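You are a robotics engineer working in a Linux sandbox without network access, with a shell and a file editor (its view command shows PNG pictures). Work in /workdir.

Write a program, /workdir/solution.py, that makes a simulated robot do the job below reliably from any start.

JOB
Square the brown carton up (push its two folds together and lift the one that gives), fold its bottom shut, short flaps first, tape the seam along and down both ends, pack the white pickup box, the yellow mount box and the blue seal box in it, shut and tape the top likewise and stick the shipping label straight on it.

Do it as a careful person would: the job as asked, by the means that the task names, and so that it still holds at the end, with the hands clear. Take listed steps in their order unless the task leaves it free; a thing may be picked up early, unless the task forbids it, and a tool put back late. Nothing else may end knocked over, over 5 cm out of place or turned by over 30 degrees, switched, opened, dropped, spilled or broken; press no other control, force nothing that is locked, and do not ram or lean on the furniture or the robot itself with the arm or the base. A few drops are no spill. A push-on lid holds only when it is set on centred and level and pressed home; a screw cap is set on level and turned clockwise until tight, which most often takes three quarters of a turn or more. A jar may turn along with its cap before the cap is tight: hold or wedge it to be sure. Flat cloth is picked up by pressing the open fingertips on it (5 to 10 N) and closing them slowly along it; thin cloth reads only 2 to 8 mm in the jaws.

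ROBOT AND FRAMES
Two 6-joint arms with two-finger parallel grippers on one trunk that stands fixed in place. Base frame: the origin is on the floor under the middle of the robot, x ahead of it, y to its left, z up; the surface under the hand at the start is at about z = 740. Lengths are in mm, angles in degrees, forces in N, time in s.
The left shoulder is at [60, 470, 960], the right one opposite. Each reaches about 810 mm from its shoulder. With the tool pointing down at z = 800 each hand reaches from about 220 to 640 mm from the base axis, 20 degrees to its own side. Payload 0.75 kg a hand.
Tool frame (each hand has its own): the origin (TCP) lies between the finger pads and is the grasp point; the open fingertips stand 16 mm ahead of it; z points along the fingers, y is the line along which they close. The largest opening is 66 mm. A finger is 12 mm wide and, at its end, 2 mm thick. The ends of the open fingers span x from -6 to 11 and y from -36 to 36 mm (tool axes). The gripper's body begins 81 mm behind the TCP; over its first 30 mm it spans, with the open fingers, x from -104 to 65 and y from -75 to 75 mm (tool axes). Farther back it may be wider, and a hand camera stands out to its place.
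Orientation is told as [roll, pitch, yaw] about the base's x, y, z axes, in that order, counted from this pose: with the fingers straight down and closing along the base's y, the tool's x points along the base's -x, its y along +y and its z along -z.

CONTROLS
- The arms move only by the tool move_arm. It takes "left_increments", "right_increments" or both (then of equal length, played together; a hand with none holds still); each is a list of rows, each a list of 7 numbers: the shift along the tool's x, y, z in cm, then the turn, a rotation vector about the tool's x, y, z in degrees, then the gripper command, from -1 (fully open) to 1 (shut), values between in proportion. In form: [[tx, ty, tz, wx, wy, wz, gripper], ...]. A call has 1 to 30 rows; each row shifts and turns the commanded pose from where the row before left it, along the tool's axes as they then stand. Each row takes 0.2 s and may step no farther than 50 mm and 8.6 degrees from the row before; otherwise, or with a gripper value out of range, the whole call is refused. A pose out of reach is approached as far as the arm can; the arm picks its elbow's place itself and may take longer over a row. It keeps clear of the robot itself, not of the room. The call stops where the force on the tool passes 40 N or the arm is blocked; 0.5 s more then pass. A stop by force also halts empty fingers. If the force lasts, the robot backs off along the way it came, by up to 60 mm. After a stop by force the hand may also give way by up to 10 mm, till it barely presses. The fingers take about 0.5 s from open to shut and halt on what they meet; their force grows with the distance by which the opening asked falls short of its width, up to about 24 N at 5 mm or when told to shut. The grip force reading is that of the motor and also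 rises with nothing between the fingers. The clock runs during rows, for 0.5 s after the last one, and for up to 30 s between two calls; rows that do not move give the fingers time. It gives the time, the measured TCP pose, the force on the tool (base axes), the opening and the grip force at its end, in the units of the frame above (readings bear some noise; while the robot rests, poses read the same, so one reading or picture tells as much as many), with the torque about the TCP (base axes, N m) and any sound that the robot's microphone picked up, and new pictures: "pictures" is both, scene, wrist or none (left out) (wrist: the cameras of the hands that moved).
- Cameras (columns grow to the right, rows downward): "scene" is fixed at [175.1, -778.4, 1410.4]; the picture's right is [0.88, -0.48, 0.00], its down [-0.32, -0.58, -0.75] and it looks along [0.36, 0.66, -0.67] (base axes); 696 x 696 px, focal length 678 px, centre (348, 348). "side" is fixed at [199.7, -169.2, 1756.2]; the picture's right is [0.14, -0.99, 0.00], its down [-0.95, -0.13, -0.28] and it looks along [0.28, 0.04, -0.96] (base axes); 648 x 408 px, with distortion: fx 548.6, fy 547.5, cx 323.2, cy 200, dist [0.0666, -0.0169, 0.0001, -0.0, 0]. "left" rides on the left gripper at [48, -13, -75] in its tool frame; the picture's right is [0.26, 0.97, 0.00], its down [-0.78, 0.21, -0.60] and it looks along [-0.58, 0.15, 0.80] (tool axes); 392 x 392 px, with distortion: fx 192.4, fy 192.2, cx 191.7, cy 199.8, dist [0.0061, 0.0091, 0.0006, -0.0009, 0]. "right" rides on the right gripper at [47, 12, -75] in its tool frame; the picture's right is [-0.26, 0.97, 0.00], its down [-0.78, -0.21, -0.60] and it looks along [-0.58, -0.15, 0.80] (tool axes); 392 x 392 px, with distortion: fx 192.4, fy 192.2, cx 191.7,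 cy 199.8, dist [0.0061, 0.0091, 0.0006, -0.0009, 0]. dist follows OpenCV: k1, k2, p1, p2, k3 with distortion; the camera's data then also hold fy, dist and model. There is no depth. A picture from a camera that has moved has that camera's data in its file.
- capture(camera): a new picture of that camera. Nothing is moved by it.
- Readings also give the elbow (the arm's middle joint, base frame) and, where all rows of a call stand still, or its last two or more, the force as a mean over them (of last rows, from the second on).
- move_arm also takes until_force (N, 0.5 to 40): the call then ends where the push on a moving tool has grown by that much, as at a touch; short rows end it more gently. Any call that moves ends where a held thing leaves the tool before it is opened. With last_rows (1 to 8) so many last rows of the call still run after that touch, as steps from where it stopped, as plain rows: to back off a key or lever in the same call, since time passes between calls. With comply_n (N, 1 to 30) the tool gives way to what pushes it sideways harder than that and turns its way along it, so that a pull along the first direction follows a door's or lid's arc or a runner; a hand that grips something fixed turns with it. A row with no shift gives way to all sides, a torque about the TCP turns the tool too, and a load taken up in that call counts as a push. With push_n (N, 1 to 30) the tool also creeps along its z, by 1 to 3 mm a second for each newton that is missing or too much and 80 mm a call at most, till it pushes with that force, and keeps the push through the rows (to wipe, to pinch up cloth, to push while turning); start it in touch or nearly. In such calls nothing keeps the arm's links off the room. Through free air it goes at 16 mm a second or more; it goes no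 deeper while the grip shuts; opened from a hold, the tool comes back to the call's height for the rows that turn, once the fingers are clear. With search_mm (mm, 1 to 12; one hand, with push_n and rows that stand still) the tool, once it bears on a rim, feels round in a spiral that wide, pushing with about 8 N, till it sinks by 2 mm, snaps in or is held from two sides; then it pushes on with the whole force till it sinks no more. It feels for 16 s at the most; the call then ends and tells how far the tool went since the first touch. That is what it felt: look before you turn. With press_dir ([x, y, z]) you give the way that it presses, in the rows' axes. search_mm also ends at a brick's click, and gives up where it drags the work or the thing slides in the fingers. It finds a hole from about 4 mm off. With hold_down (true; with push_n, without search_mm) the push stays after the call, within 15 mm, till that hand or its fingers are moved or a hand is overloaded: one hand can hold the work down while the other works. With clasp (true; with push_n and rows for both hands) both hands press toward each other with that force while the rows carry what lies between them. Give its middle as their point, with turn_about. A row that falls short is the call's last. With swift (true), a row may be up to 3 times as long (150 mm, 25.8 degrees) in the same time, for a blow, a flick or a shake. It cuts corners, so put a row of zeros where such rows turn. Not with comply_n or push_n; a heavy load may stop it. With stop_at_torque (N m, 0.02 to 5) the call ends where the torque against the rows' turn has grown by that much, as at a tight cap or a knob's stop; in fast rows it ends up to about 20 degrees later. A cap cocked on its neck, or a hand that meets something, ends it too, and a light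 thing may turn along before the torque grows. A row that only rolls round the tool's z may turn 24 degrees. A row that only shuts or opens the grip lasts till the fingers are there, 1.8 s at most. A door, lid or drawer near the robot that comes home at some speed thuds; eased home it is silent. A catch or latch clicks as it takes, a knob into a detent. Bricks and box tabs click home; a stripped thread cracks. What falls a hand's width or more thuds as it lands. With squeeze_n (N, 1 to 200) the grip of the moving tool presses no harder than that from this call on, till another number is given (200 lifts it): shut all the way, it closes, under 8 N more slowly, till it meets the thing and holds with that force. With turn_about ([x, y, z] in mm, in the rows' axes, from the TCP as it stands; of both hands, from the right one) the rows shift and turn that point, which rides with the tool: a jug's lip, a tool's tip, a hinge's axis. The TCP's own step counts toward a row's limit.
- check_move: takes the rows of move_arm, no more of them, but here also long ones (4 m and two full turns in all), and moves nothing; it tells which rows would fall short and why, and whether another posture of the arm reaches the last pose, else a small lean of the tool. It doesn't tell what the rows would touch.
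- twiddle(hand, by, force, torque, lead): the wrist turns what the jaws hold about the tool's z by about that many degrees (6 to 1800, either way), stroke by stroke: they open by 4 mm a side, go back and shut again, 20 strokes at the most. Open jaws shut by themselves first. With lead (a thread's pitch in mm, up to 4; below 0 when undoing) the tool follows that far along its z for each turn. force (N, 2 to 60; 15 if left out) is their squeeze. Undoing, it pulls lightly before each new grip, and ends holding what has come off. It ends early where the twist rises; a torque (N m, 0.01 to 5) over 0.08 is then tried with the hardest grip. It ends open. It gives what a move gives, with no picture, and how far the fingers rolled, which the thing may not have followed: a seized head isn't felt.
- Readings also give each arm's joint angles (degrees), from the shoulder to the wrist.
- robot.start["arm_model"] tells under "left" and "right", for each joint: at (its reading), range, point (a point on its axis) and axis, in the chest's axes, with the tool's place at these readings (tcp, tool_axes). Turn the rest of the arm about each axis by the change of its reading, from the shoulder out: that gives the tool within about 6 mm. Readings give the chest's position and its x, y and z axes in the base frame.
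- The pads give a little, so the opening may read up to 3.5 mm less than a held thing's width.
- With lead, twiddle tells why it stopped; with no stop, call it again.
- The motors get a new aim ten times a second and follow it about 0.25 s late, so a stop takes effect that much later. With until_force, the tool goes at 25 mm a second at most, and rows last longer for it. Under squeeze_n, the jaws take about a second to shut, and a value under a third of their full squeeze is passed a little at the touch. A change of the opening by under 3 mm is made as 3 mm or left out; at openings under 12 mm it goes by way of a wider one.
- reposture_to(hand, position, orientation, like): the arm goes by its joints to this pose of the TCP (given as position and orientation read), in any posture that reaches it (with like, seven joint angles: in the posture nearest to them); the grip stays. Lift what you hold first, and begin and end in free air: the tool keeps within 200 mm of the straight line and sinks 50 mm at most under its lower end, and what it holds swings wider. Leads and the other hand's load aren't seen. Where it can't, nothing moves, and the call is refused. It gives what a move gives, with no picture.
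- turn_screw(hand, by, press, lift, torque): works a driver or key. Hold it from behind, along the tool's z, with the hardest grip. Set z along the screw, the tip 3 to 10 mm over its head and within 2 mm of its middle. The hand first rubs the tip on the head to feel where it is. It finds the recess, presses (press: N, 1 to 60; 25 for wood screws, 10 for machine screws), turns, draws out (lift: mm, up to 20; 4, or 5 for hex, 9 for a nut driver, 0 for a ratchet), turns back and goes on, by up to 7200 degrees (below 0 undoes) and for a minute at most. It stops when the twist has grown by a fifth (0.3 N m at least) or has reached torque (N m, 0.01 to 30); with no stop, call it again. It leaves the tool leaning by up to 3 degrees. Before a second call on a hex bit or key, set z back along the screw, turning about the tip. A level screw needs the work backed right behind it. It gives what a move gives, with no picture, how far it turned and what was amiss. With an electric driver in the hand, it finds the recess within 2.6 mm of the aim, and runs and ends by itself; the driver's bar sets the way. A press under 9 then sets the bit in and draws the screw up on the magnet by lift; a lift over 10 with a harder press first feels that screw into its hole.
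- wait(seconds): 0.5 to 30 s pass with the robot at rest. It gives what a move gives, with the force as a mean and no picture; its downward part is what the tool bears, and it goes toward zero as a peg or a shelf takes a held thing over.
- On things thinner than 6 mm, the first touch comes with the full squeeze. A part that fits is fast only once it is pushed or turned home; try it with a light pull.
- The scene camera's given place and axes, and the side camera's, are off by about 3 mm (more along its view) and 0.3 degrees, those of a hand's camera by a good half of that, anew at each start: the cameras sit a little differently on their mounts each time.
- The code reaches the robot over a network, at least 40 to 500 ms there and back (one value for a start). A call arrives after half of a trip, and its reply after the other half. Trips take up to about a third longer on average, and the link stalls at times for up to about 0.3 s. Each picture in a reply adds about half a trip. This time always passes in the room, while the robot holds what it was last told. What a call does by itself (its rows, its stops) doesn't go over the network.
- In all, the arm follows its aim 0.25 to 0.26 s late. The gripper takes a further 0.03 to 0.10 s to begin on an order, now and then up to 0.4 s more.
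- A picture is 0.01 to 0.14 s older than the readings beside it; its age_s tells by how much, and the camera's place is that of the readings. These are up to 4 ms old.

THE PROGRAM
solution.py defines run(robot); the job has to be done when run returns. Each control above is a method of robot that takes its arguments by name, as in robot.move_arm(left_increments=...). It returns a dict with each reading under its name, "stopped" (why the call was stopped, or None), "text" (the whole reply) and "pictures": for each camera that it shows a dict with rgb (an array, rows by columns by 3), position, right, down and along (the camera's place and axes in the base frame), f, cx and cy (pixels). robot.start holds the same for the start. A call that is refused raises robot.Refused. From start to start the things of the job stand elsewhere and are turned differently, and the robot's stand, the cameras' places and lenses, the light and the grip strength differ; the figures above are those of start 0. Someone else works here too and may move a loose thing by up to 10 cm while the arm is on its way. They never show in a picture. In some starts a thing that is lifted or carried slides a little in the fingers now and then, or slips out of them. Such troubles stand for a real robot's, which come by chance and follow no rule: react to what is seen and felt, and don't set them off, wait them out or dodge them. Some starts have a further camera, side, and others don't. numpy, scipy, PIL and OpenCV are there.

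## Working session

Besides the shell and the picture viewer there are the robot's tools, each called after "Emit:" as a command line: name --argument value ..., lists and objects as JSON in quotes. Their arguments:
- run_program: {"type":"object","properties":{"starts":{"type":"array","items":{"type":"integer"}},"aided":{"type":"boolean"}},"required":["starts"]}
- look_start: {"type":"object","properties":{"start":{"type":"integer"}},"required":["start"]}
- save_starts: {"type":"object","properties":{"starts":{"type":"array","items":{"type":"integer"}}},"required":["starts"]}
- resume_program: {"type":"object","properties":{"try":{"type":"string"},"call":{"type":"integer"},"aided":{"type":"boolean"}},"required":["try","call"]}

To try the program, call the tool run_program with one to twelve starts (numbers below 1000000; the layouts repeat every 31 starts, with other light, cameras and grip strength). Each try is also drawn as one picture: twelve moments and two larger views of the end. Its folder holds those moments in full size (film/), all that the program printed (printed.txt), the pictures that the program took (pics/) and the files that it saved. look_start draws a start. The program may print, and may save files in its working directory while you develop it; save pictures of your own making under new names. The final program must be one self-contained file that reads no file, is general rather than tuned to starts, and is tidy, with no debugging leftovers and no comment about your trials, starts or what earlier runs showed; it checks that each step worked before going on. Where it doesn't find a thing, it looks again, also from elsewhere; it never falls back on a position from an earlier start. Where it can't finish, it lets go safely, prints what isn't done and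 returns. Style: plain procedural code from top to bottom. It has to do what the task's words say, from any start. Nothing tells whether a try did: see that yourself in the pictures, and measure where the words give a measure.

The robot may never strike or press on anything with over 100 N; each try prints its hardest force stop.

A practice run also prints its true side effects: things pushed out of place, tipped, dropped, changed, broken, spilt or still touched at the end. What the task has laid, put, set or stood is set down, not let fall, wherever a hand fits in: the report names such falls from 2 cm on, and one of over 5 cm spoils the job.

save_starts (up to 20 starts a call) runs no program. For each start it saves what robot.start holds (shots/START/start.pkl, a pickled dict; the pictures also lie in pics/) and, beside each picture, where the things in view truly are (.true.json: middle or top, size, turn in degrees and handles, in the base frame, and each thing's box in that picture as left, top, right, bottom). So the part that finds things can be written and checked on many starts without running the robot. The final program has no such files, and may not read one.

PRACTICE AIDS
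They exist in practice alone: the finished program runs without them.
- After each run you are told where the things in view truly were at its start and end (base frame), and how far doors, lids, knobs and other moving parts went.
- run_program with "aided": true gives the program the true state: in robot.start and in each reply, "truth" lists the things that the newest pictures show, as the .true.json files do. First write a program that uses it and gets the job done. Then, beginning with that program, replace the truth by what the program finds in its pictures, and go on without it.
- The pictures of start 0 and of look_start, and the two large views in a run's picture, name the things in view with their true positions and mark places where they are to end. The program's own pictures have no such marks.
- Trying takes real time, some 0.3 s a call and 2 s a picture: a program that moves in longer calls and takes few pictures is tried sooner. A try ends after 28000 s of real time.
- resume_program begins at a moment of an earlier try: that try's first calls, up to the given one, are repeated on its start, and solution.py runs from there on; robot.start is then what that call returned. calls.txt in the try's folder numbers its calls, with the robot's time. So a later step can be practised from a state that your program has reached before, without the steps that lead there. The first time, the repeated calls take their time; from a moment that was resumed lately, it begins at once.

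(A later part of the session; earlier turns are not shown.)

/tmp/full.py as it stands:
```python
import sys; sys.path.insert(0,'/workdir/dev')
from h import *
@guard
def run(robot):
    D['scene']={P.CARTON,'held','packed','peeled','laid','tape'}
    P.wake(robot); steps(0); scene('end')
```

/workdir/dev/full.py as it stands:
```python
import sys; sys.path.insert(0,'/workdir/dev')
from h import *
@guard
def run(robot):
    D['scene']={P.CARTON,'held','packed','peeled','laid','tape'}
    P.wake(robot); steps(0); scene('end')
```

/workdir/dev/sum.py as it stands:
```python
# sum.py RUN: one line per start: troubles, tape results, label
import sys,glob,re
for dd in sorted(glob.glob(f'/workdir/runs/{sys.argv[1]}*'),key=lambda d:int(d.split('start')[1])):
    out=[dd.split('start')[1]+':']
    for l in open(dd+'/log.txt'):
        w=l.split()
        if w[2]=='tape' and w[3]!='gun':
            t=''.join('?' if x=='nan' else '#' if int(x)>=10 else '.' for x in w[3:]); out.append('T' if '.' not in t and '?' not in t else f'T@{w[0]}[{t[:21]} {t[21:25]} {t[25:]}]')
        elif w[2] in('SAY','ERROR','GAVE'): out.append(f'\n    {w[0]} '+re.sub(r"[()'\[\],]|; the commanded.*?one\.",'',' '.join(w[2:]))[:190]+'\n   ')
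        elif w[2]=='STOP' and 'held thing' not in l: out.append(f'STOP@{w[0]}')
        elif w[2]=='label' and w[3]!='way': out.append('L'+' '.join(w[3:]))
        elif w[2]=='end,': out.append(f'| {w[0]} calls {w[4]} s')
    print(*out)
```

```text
truly, at the start (base frame, mm): brown carton middle [345.0, -29.0, 742.0], turned -75.0 degrees; white pickup box middle [321.0, -395.0, 757.0], turned -105.0 degrees; brown carton inside top [302.0, -40.0, 818.0], turned -75.0 degrees; yellow mount box middle [346.0, 365.0, 760.0], turned -126.0 degrees; blue seal box middle [357.0, 181.0, 755.0], turned -74.0 degrees; shipping label middle [413.0, -402.0, 815.0], turned -85.0 degrees; brown carton right wall middle [393.0, -208.0, 744.0], turned to 2.0 degrees (shut 90.0, open 0.0); brown carton right bottom flap middle [310.0, -230.0, 744.0], turned to -0.0 degrees (shut 90.0, open 0.0); brown carton back wall middle [384.0, -174.0, 751.0], turned to 178.0 degrees (shut 90.0, open 0.0); brown carton back bottom flap middle [298.0, -197.0, 751.0], turned to 0.0 degrees (shut 90.0, open 0.0); label feeder middle [438.0, -400.0, 777.0], turned -85.0 degrees; brown carton back top flap middle [470.0, -151.0, 751.0], turned to 0.0 degrees (shut 90.0, open 0.0); brown carton left wall middle [337.0, 5.0, 748.0], turned to 2.0 degrees (shut 90.0, open 0.0); brown carton left top flap middle [419.0, 27.0, 748.0], turned to 0.0 degrees (shut 90.0, open 0.0); brown carton left bottom flap middle [254.0, -17.0, 748.0], turned to 0.0 degrees (shut 90.0, open 0.0); brown carton front top flap middle [431.0, -6.0, 742.0], turned to 0.0 degrees (shut 90.0, open 0.0)
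truly, at the end (base frame, mm): brown carton middle [459.0, 7.0, 792.0], turned -93.0 degrees; white pickup box middle [321.0, -395.0, 757.0], turned -105.0 degrees; brown carton inside top [382.0, 11.0, 748.0], turned -93.0 degrees; yellow mount box middle [365.0, 421.0, 760.0], turned -98.0 degrees; blue seal box middle [285.0, 478.0, 755.0], turned -29.0 degrees; shipping label middle [413.0, -402.0, 816.0], turned -85.0 degrees; label feeder middle [439.0, -400.0, 777.0], turned -85.0 degrees; brown carton right wall middle [376.0, -104.0, 792.0], turned to 87.5 degrees (shut 90.0, open 0.0); brown carton right top flap middle [377.0, -103.0, 877.0], turned to 1.4 degrees (shut 90.0, open 0.0); brown carton right bottom flap middle [377.0, -65.0, 746.0], turned to 89.9 degrees (shut 90.0, open 0.0); brown carton back wall middle [305.0, 9.0, 792.0], turned to 92.5 degrees (shut 90.0, open 0.0); brown carton back top flap middle [296.0, 9.0, 880.0], turned to -13.6 degrees (shut 90.0, open 0.0); brown carton back bottom flap middle [344.0, 7.0, 742.0], turned to 90.2 degrees (shut 90.0, open 0.0); brown carton front bottom flap middle [421.0, 9.0, 742.0], turned to 90.2 degrees (shut 90.0, open 0.0); brown carton left top flap middle [388.0, 119.0, 877.0], turned to 1.5 degrees (shut 90.0, open 0.0); brown carton front top flap middle [471.0, 7.0, 879.0], turned to -17.8 degrees (shut 90.0, open 0.0)
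truly, parts that move: brown carton right wall turns from 90 (shut) to 0 (open) degrees: 2 at the start, 2 to 135 on the way, 87.5 at the end; brown carton right bottom flap turns from 90 (shut) to 0 (open) degrees: -0 at the start, -0 to 103 on the way, 89.9 at the end; brown carton back wall turns from 90 (shut) to 0 (open) degrees: 178 at the start, 45 to 178 on the way, 92.5 at the end; brown carton back bottom flap turns from 90 (shut) to 0 (open) degrees: 0 at the start, 0 to 90.3 on the way, 90.2 at the end; brown carton back top flap turns from 90 (shut) to 0 (open) degrees: 0 at the start, -32.2 to 4.3 on the way, -13.6 at the end; brown carton left wall turns from 90 (shut) to 0 (open) degrees: 2 at the start, 2 to 135 on the way, 87.5 at the end; brown carton left top flap turns from 90 (shut) to 0 (open) degrees: 0 at the start, 0 to 2.7 on the way, 1.5 at the end; brown carton left bottom flap turns from 90 (shut) to 0 (open) degrees: 0 at the start, 0 to 102.9 on the way, 89.9 at the end

start 2: the program ran to its end; ended at 1802 s after 1002 calls; force stops 0; side effects: none; picture: runs/088_start2/film.png
truly, at the start (base frame, mm): brown carton middle [405.0, -81.0, 742.0], turned -77.0 degrees; white pickup box middle [318.0, -412.0, 757.0], turned -163.0 degrees; brown carton inside top [362.0, -92.0, 818.0], turned -77.0 degrees; yellow mount box middle [306.0, 227.0, 760.0], turned -35.0 degrees; blue seal box middle [303.0, 104.0, 755.0], turned -80.0 degrees; shipping label middle [443.0, -417.0, 815.0], turned -95.0 degrees; label feeder middle [469.0, -420.0, 777.0], turned -95.0 degrees; brown carton back wall middle [440.0, -227.0, 751.0], turned to 178.0 degrees (shut 90.0, open 0.0); brown carton back top flap middle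 [526.0, -207.0, 751.0], turned to 0.0 degrees (shut 90.0, open 0.0); brown carton back bottom flap middle [353.0, -248.0, 751.0], turned to 0.0 degrees (shut 90.0, open 0.0); leaflet middle [703.0, -263.0, 873.0], turned -106.0 degrees; brown carton left bottom flap middle [314.0, -67.0, 748.0], turned to 0.0 degrees (shut 90.0, open 0.0); brown carton left wall middle [397.0, -47.0, 748.0], turned to 2.0 degrees (shut 90.0, open 0.0); brown carton front bottom flap middle [319.0, -102.0, 742.0], turned to 0.0 degrees (shut 90.0, open 0.0); brown carton front top flap middle [492.0, -61.0, 742.0], turned to 0.0 degrees (shut 90.0, open 0.0); brown carton left top flap middle [480.0, -28.0, 748.0], turned to 0.0 degrees (shut 90.0, open 0.0)
truly, at the end (base frame, mm): brown carton middle [465.0, -110.0, 792.0], turned -91.0 degrees; white pickup box middle [355.0, -153.0, 764.0], turned -92.0 degrees; brown carton inside top [388.0, -108.0, 748.0], turned -91.0 degrees; yellow mount box middle [422.0, -163.0, 767.0], turned 87.0 degrees; blue seal box middle [389.0, -56.0, 762.0], turned 179.0 degrees; shipping label middle [386.0, -112.0, 845.0], turned -1.0 degrees; label feeder middle [469.0, -420.0, 777.0], turned -95.0 degrees; brown carton right top flap middle [385.0, -185.0, 839.0], turned to 90.0 degrees (shut 90.0, open 0.0); brown carton right wall middle [385.0, -223.0, 792.0], turned to 87.4 degrees (shut 90.0, open 0.0)
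truly, parts that move: brown carton back wall turns from 90 (shut) to 0 (open) degrees: 178 at the start, 45 to 178 on the way, 92.6 at the end; brown carton back top flap turns from 90 (shut) to 0 (open) degrees: 0 at the start, -29.9 to 90.3 on the way, 90.3 at the end; brown carton back bottom flap turns from 90 (shut) to 0 (open) degrees: 0 at the start, -0.3 to 90.3 on the way, 90 at the end; brown carton left bottom flap turns from 90 (shut) to 0 (open) degrees: 0 at the start, 0 to 100.2 on the way, 89.7 at the end; brown carton left wall turns from 90 (shut) to 0 (open) degrees: 2 at the start, 2 to 135 on the way, 87.4 at the end; brown carton front bottom flap turns from 90 (shut) to 0 (open) degrees: 0 at the start, -3.9 to 90.3 on the way, 90 at the end; brown carton front top flap turns from 90 (shut) to 0 (open) degrees: 0 at the start, -37.5 to 90.3 on the way, 90.2 at the end; brown carton left top flap turns from 90 (shut) to 0 (open) degrees: 0 at the start, 0 to 99.9 on the way, 90 at the end
```

```bash
cd /workdir; python3 dev/sum.py 088
```

```text
2: Lfeeder [445 -416 -5] 0.83 0.93 1132 err [2 1 -0] T T Lfeeder [445 -416 -5] 0.86 0.99 136 err [2 1 0] Lfeeder [517 -405 -92] 0.27 0.30 141 err [111 10 -87] L[-2 2 0] 0.84 | 1002 calls 2717 s
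5: Lfeeder [490 -445 0] 0.81 0.94 1066 err [0 5 0] T@502[##################### #### ....] T@648[##################### #### ....] T@799[##################### #### ....] 
    800 SAY The tape seems to have a gap.
    T@1303[##################### #### ....] T Lfeeder [491 -445 0] 0.83 0.99 134 err [1 5 0] Lfeeder [575 -462 -18] 0.17 0.13 108 err [124 -15 -18] L[-4 -0 1] 0.67 | 1547 calls 5049 s
7: Lfeeder [495 -297 0] 0.79 0.91 809 err [5 3 0] 
    367 SAY Could not shut and tape its bottom: the roller does not follow the carton. shut_and_tape 1888 run_tape 1810 carry 1195 approach 1802 roll 1795
    T 
    855 SAY Taking it up again: the tape gun slipped out of the left hand. pick 1177 move 381 check_grips 291
    
    921 SAY Could not shut and tape its top: the roller does not follow the carton. shut_and_tape 1888 run_tape 1845 roll 1795
    T@997[#######.############# #### ....] 
    1153 SAY Could not shut and tape its top: the carton is not as expected. shut_and_tape 1892 measure_carton 1324
    
    1203 SAY Could not shut and tape its top: the carton is not as expected. measure_carton 1324
    
    1253 SAY Could not shut and tape its top: the carton is not as expected. measure_carton 1324
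    
    1254 GAVE UP shut and tape its top
    | 1255 calls 3865 s
15: Lfeeder [397 -451 16] 0.83 0.95 983 err [2 3 1] T T Lfeeder [396 -452 16] 0.84 1.00 130 err [1 2 1] Lfeeder [488 -444 -4] 0.22 0.09 148 err [125 19 -19] L[0 0 -1] 0.66 | 957 calls 2912 s
18: Lfeeder [413 -402 5] 0.81 0.93 1105 err [-0 0 -0] T STOP@605 
    605 SAY Could not pack the boxes: stopped in row 3 right hand: the force on the tool passed its limit at 49 N the readings are from after the stop pack_boxes 1994 pack 1967 pick 1164 go 449 move
    STOP@629 
    629 SAY Could not pack the boxes: stopped in row 3 right hand: the force on the tool passed its limit at 52 N the readings are from after the stop pack_boxes 1994 pack 1967 pick 1164 go 449 move
    STOP@653 
    653 SAY Could not pack the boxes: stopped in row 3 right hand: the force on the tool passed its limit at 56 N the readings are from after the stop pack_boxes 1994 pack 1967 pick 1164 go 449 move
    STOP@677 
    677 SAY Could not pack the boxes: stopped in row 3 right hand: the force on the tool passed its limit at 61 N the readings are from after the stop pack_boxes 1994 pack 1967 pick 1164 go 449 move
    
    678 GAVE UP pack the boxes
    | 679 calls 1946 s
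20: Lfeeder [365 -392 13] 0.65 0.92 945 err [-1 -2 -0] T T Lfeeder [365 -394 12] 0.80 0.96 134 err [-1 -4 -1] Lfeeder [479 -391 -88] 0.10 0.06 124 err [154 6 79] L[4 -2 -0] 0.88 | 941 calls 3133 s
22: Lfeeder [488 -412 -4] 0.84 0.90 1135 err [3 -1 -0] T STOP@639 
    639 SAY Could not pack the boxes: stopped in row 3 right hand: the force on the tool passed its limit at 47 N the readings are from after the stop pack_boxes 1994 pack 1967 pick 1164 go 449 move
    STOP@666 
    666 SAY Could not pack the boxes: stopped in row 1 right hand: the force on the tool passed its limit at 44 N the readings are from after the stop pack_boxes 1994 pack 1967 pick 1164 go 450 sett
    STOP@692 
    692 SAY Could not pack the boxes: stopped in row 1 right hand: the force on the tool passed its limit at 56 N the readings are from after the stop pack_boxes 1994 pack 1967 pick 1164 go 450 sett
    STOP@718 
    718 SAY Could not pack the boxes: stopped in row 1 right hand: the force on the tool passed its limit at 49 N the readings are from after the stop pack_boxes 1994 pack 1967 pick 1164 go 450 sett
    
    719 GAVE UP pack the boxes
    | 720 calls 1997 s
23: Lfeeder [604 -332 -21] 0.81 0.87 994 err [-1 2 -0] T 
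    517 SAY Could not pack the boxes: the left hand finds no place to look from. pack_boxes 1994 pack 1967 pick 1160 inspect 1109 look_at 964
    
    532 SAY Could not pack the boxes: the left hand finds no place to look from. pack_boxes 1994 pack 1967 pick 1160 inspect 1109 look_at 964
    
    547 SAY Could not pack the boxes: the left hand finds no place to look from. pack_boxes 1994 pack 1967 pick 1160 inspect 1109 look_at 964
    
    562 SAY Could not pack the boxes: the left hand finds no place to look from. pack_boxes 1994 pack 1967 pick 1160 inspect 1109 look_at 964
    
    563 GAVE UP pack the boxes
    | 564 calls 1743 s
25: Lfeeder [537 -462 -2] 0.82 0.91 1052 err [-6 -2 -1] T T Lfeeder [536 -462 -1] 0.82 0.97 130 err [-7 -2 -0] Lfeeder [628 -389 -38] 0.19 0.17 83 err [122 72 -37] L[-2 -0 -0] 0.63 | 1030 calls 2793 s
26: Lfeeder [487 -352 -0] 0.78 0.87 975 err [-3 -2 -0] T T Lfeeder [486 -353 -0] 0.84 0.97 138 err [-4 -3 -0] Lfeeder [579 -359 1] 0.18 0.22 134 err [126 -9 1] L[-0 0 0] 0.89 | 1054 calls 2966 s
28: Lfeeder [532 -513 -21] 0.85 0.96 1242 err [0 -1 -0] T T Lfeeder [532 -513 -21] 0.84 0.97 140 err [-0 -1 -0] Lfeeder [589 -559 -48] 0.17 0.15 100 err [91 -58 -27] L[2 0 0] 0.85 | 1067 calls 3207 s
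30: Lfeeder [492 -500 -0] 0.83 0.87 1159 err [2 -0 -0] T 
    676 SAY Could not pack the boxes: the blue box could not be gripped. pack_boxes 1994 pack 1967 pick 1181
    
    729 SAY Could not pack the boxes: the blue box could not be gripped. pack_boxes 1994 pack 1967 pick 1181
    
    782 SAY Could not pack the boxes: the blue box could not be gripped. pack_boxes 1994 pack 1967 pick 1181
    
    835 SAY Could not pack the boxes: the blue box could not be gripped. pack_boxes 1994 pack 1967 pick 1181
    
    836 GAVE UP pack the boxes
    | 837 calls 2063 s
```

```bash
cd /workdir; ls; ls dev dev/p; wc -l dev/p/*.py; python3 dev/sum.py 088 | cut -c1-200 | head -80
```

```text
bak
dev
pics
runs
shots
solution.py
start0
dev:
__pycache__
base.py
build.sh
cal.pkl
cal1.pkl
cal1.py
cal2.py
cal3.py
col.py
crop.py
dall
dry.py
dryrun.py
ds.py
ed.py
far.py
fr.py
full.py
gun.py
h.py
kt.py
l
lay.py
layouts.pkl
mock.py
mont.py
mv.py
p
prog.py
sum.py
t_cal.py
t_col.py
t_find.py
t_gun.py
t_model.py
t_model2.py
tapef.py
top.py
tp.py
undef.py
views.py
vis.py

dev/p:
0_geometry.py
1_0motion.py
1a_shapes.py
2_vision.py
3_survey.py
4_handling.py
5_erect.py
6_flaps.py
7_tape.py
8_pack.py
9_run.py
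  247 dev/p/0_geometry.py
  342 dev/p/1_0motion.py
   94 dev/p/1a_shapes.py
  219 dev/p/2_vision.py
  220 dev/p/3_survey.py
  134 dev/p/4_handling.py
  278 dev/p/5_erect.py
  220 dev/p/6_flaps.py
  142 dev/p/7_tape.py
  203 dev/p/8_pack.py
  111 dev/p/9_run.py
 2210 total
2: Lfeeder [445 -416 -5] 0.83 0.93 1132 err [2 1 -0] T T Lfeeder [445 -416 -5] 0.86 0.99 136 err [2 1 0] Lfeeder [517 -405 -92] 0.27 0.30 141 err [111 10 -87] L[-2 2 0] 0.84 | 1002 calls 2717 s
5: Lfeeder [490 -445 0] 0.81 0.94 1066 err [0 5 0] T@502[##################### #### ....] T@648[##################### #### ....] T@799[##################### #### ....] 
    800 SAY The tape seems to have a gap.
    T@1303[##################### #### ....] T Lfeeder [491 -445 0] 0.83 0.99 134 err [1 5 0] Lfeeder [575 -462 -18] 0.17 0.13 108 err [124 -15 -18] L[-4 -0 1] 0.67 | 1547 calls 5049 s
7: Lfeeder [495 -297 0] 0.79 0.91 809 err [5 3 0] 
    367 SAY Could not shut and tape its bottom: the roller does not follow the carton. shut_and_tape 1888 run_tape 1810 carry 1195 approach 1802 roll 1795
    T 
    855 SAY Taking it up again: the tape gun slipped out of the left hand. pick 1177 move 381 check_grips 291
    
    921 SAY Could not shut and tape its top: the roller does not follow the carton. shut_and_tape 1888 run_tape 1845 roll 1795
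    T@997[#######.############# #### ....] 
    1153 SAY Could not shut and tape its top: the carton is not as expected. shut_and_tape 1892 measure_carton 1324
    
    1203 SAY Could not shut and tape its top: the carton is not as expected. measure_carton 1324
    
    1253 SAY Could not shut and tape its top: the carton is not as expected. measure_carton 1324
    
    1254 GAVE UP shut and tape its top
    | 1255 calls 3865 s
15: Lfeeder [397 -451 16] 0.83 0.95 983 err [2 3 1] T T Lfeeder [396 -452 16] 0.84 1.00 130 err [1 2 1] Lfeeder [488 -444 -4] 0.22 0.09 148 err [125 19 -19] L[0 0 -1] 0.66 | 957 calls 2912 s
18: Lfeeder [413 -402 5] 0.81 0.93 1105 err [-0 0 -0] T STOP@605 
    605 SAY Could not pack the boxes: stopped in row 3 right hand: the force on the tool passed its limit at 49 N the readings are from after the stop pack_boxes 1994 pack 1967 pick 1164 go 449 move
    STOP@629 
    629 SAY Could not pack the boxes: stopped in row 3 right hand: the force on the tool passed its limit at 52 N the readings are from after the stop pack_boxes 1994 pack 1967 pick 1164 go 449 move
    STOP@653 
    653 SAY Could not pack the boxes: stopped in row 3 right hand: the force on the tool passed its limit at 56 N the readings are from after the stop pack_boxes 1994 pack 1967 pick 1164 go 449 move
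    STOP@677 
    677 SAY Could not pack the boxes: stopped in row 3 right hand: the force on the tool passed its limit at 61 N the readings are from after the stop pack_boxes 1994 pack 1967 pick 1164 go 449 move
    
    678 GAVE UP pack the boxes
    | 679 calls 1946 s
20: Lfeeder [365 -392 13] 0.65 0.92 945 err [-1 -2 -0] T T Lfeeder [365 -394 12] 0.80 0.96 134 err [-1 -4 -1] Lfeeder [479 -391 -88] 0.10 0.06 124 err [154 6 79] L[4 -2 -0] 0.88 | 941 calls 3133 s
22: Lfeeder [488 -412 -4] 0.84 0.90 1135 err [3 -1 -0] T STOP@639 
    639 SAY Could not pack the boxes: stopped in row 3 right hand: the force on the tool passed its limit at 47 N the readings are from after the stop pack_boxes 1994 pack 1967 pick 1164 go 449 move
    STOP@666 
    666 SAY Could not pack the boxes: stopped in row 1 right hand: the force on the tool passed its limit at 44 N the readings are from after the stop pack_boxes 1994 pack 1967 pick 1164 go 450 sett
    STOP@692 
    692 SAY Could not pack the boxes: stopped in row 1 right hand: the force on the tool passed its limit at 56 N the readings are from after the stop pack_boxes 1994 pack 1967 pick 1164 go 450 sett
    STOP@718 
    718 SAY Could not pack the boxes: stopped in row 1 right hand: the force on the tool passed its limit at 49 N the readings are from after the stop pack_boxes 1994 pack 1967 pick 1164 go 450 sett
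    
    719 GAVE UP pack the boxes
    | 720 calls 1997 s
23: Lfeeder [604 -332 -21] 0.81 0.87 994 err [-1 2 -0] T 
    517 SAY Could not pack the boxes: the left hand finds no place to look from. pack_boxes 1994 pack 1967 pick 1160 inspect 1109 look_at 964
    
    532 SAY Could not pack the boxes: the left hand finds no place to look from. pack_boxes 1994 pack 1967 pick 1160 inspect 1109 look_at 964
    
    547 SAY Could not pack the boxes: the left hand finds no place to look from. pack_boxes 1994 pack 1967 pick 1160 inspect 1109 look_at 964
    
    562 SAY Could not pack the boxes: the left hand finds no place to look from. pack_boxes 1994 pack 1967 pick 1160 inspect 1109 look_at 964
    
    563 GAVE UP pack the boxes
    | 564 calls 1743 s
25: Lfeeder [537 -462 -2] 0.82 0.91 1052 err [-6 -2 -1] T T Lfeeder [536 -462 -1] 0.82 0.97 130 err [-7 -2 -0] Lfeeder [628 -389 -38] 0.19 0.17 83 err [122 72 -37] L[-2 -0 -0] 0.63 | 1030 calls 2793 s
26: Lfeeder [487 -352 -0] 0.78 0.87 975 err [-3 -2 -0] T T Lfeeder [486 -353 -0] 0.84 0.97 138 err [-4 -3 -0] Lfeeder [579 -359 1] 0.18 0.22 134 err [126 -9 1] L[-0 0 0] 0.89 | 1054 calls 2966 s
28: Lfeeder [532 -513 -21] 0.85 0.96 1242 err [0 -1 -0] T T Lfeeder [532 -513 -21] 0.84 0.97 140 err [-0 -1 -0] Lfeeder [589 -559 -48] 0.17 0.15 100 err [91 -58 -27] L[2 0 0] 0.85 | 1067 calls 3207 s
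30: Lfeeder [492 -500 -0] 0.83 0.87 1159 err [2 -0 -0] T 
    676 SAY Could not pack the boxes: the blue box could not be gripped. pack_boxes 1994 pack 1967 pick 1181
    
    729 SAY Could not pack the boxes: the blue box could not be gripped. pack_boxes 1994 pack 1967 pick 1181
    
    782 SAY Could not pack the boxes: the blue box could not be gripped. pack_boxes 1994 pack 1967 pick 1181
    
    835 SAY Could not pack the boxes: the blue box could not be gripped. pack_boxes 1994 pack 1967 pick 1181
    
    836 GAVE UP pack the boxes
    | 837 calls 2063 s
```

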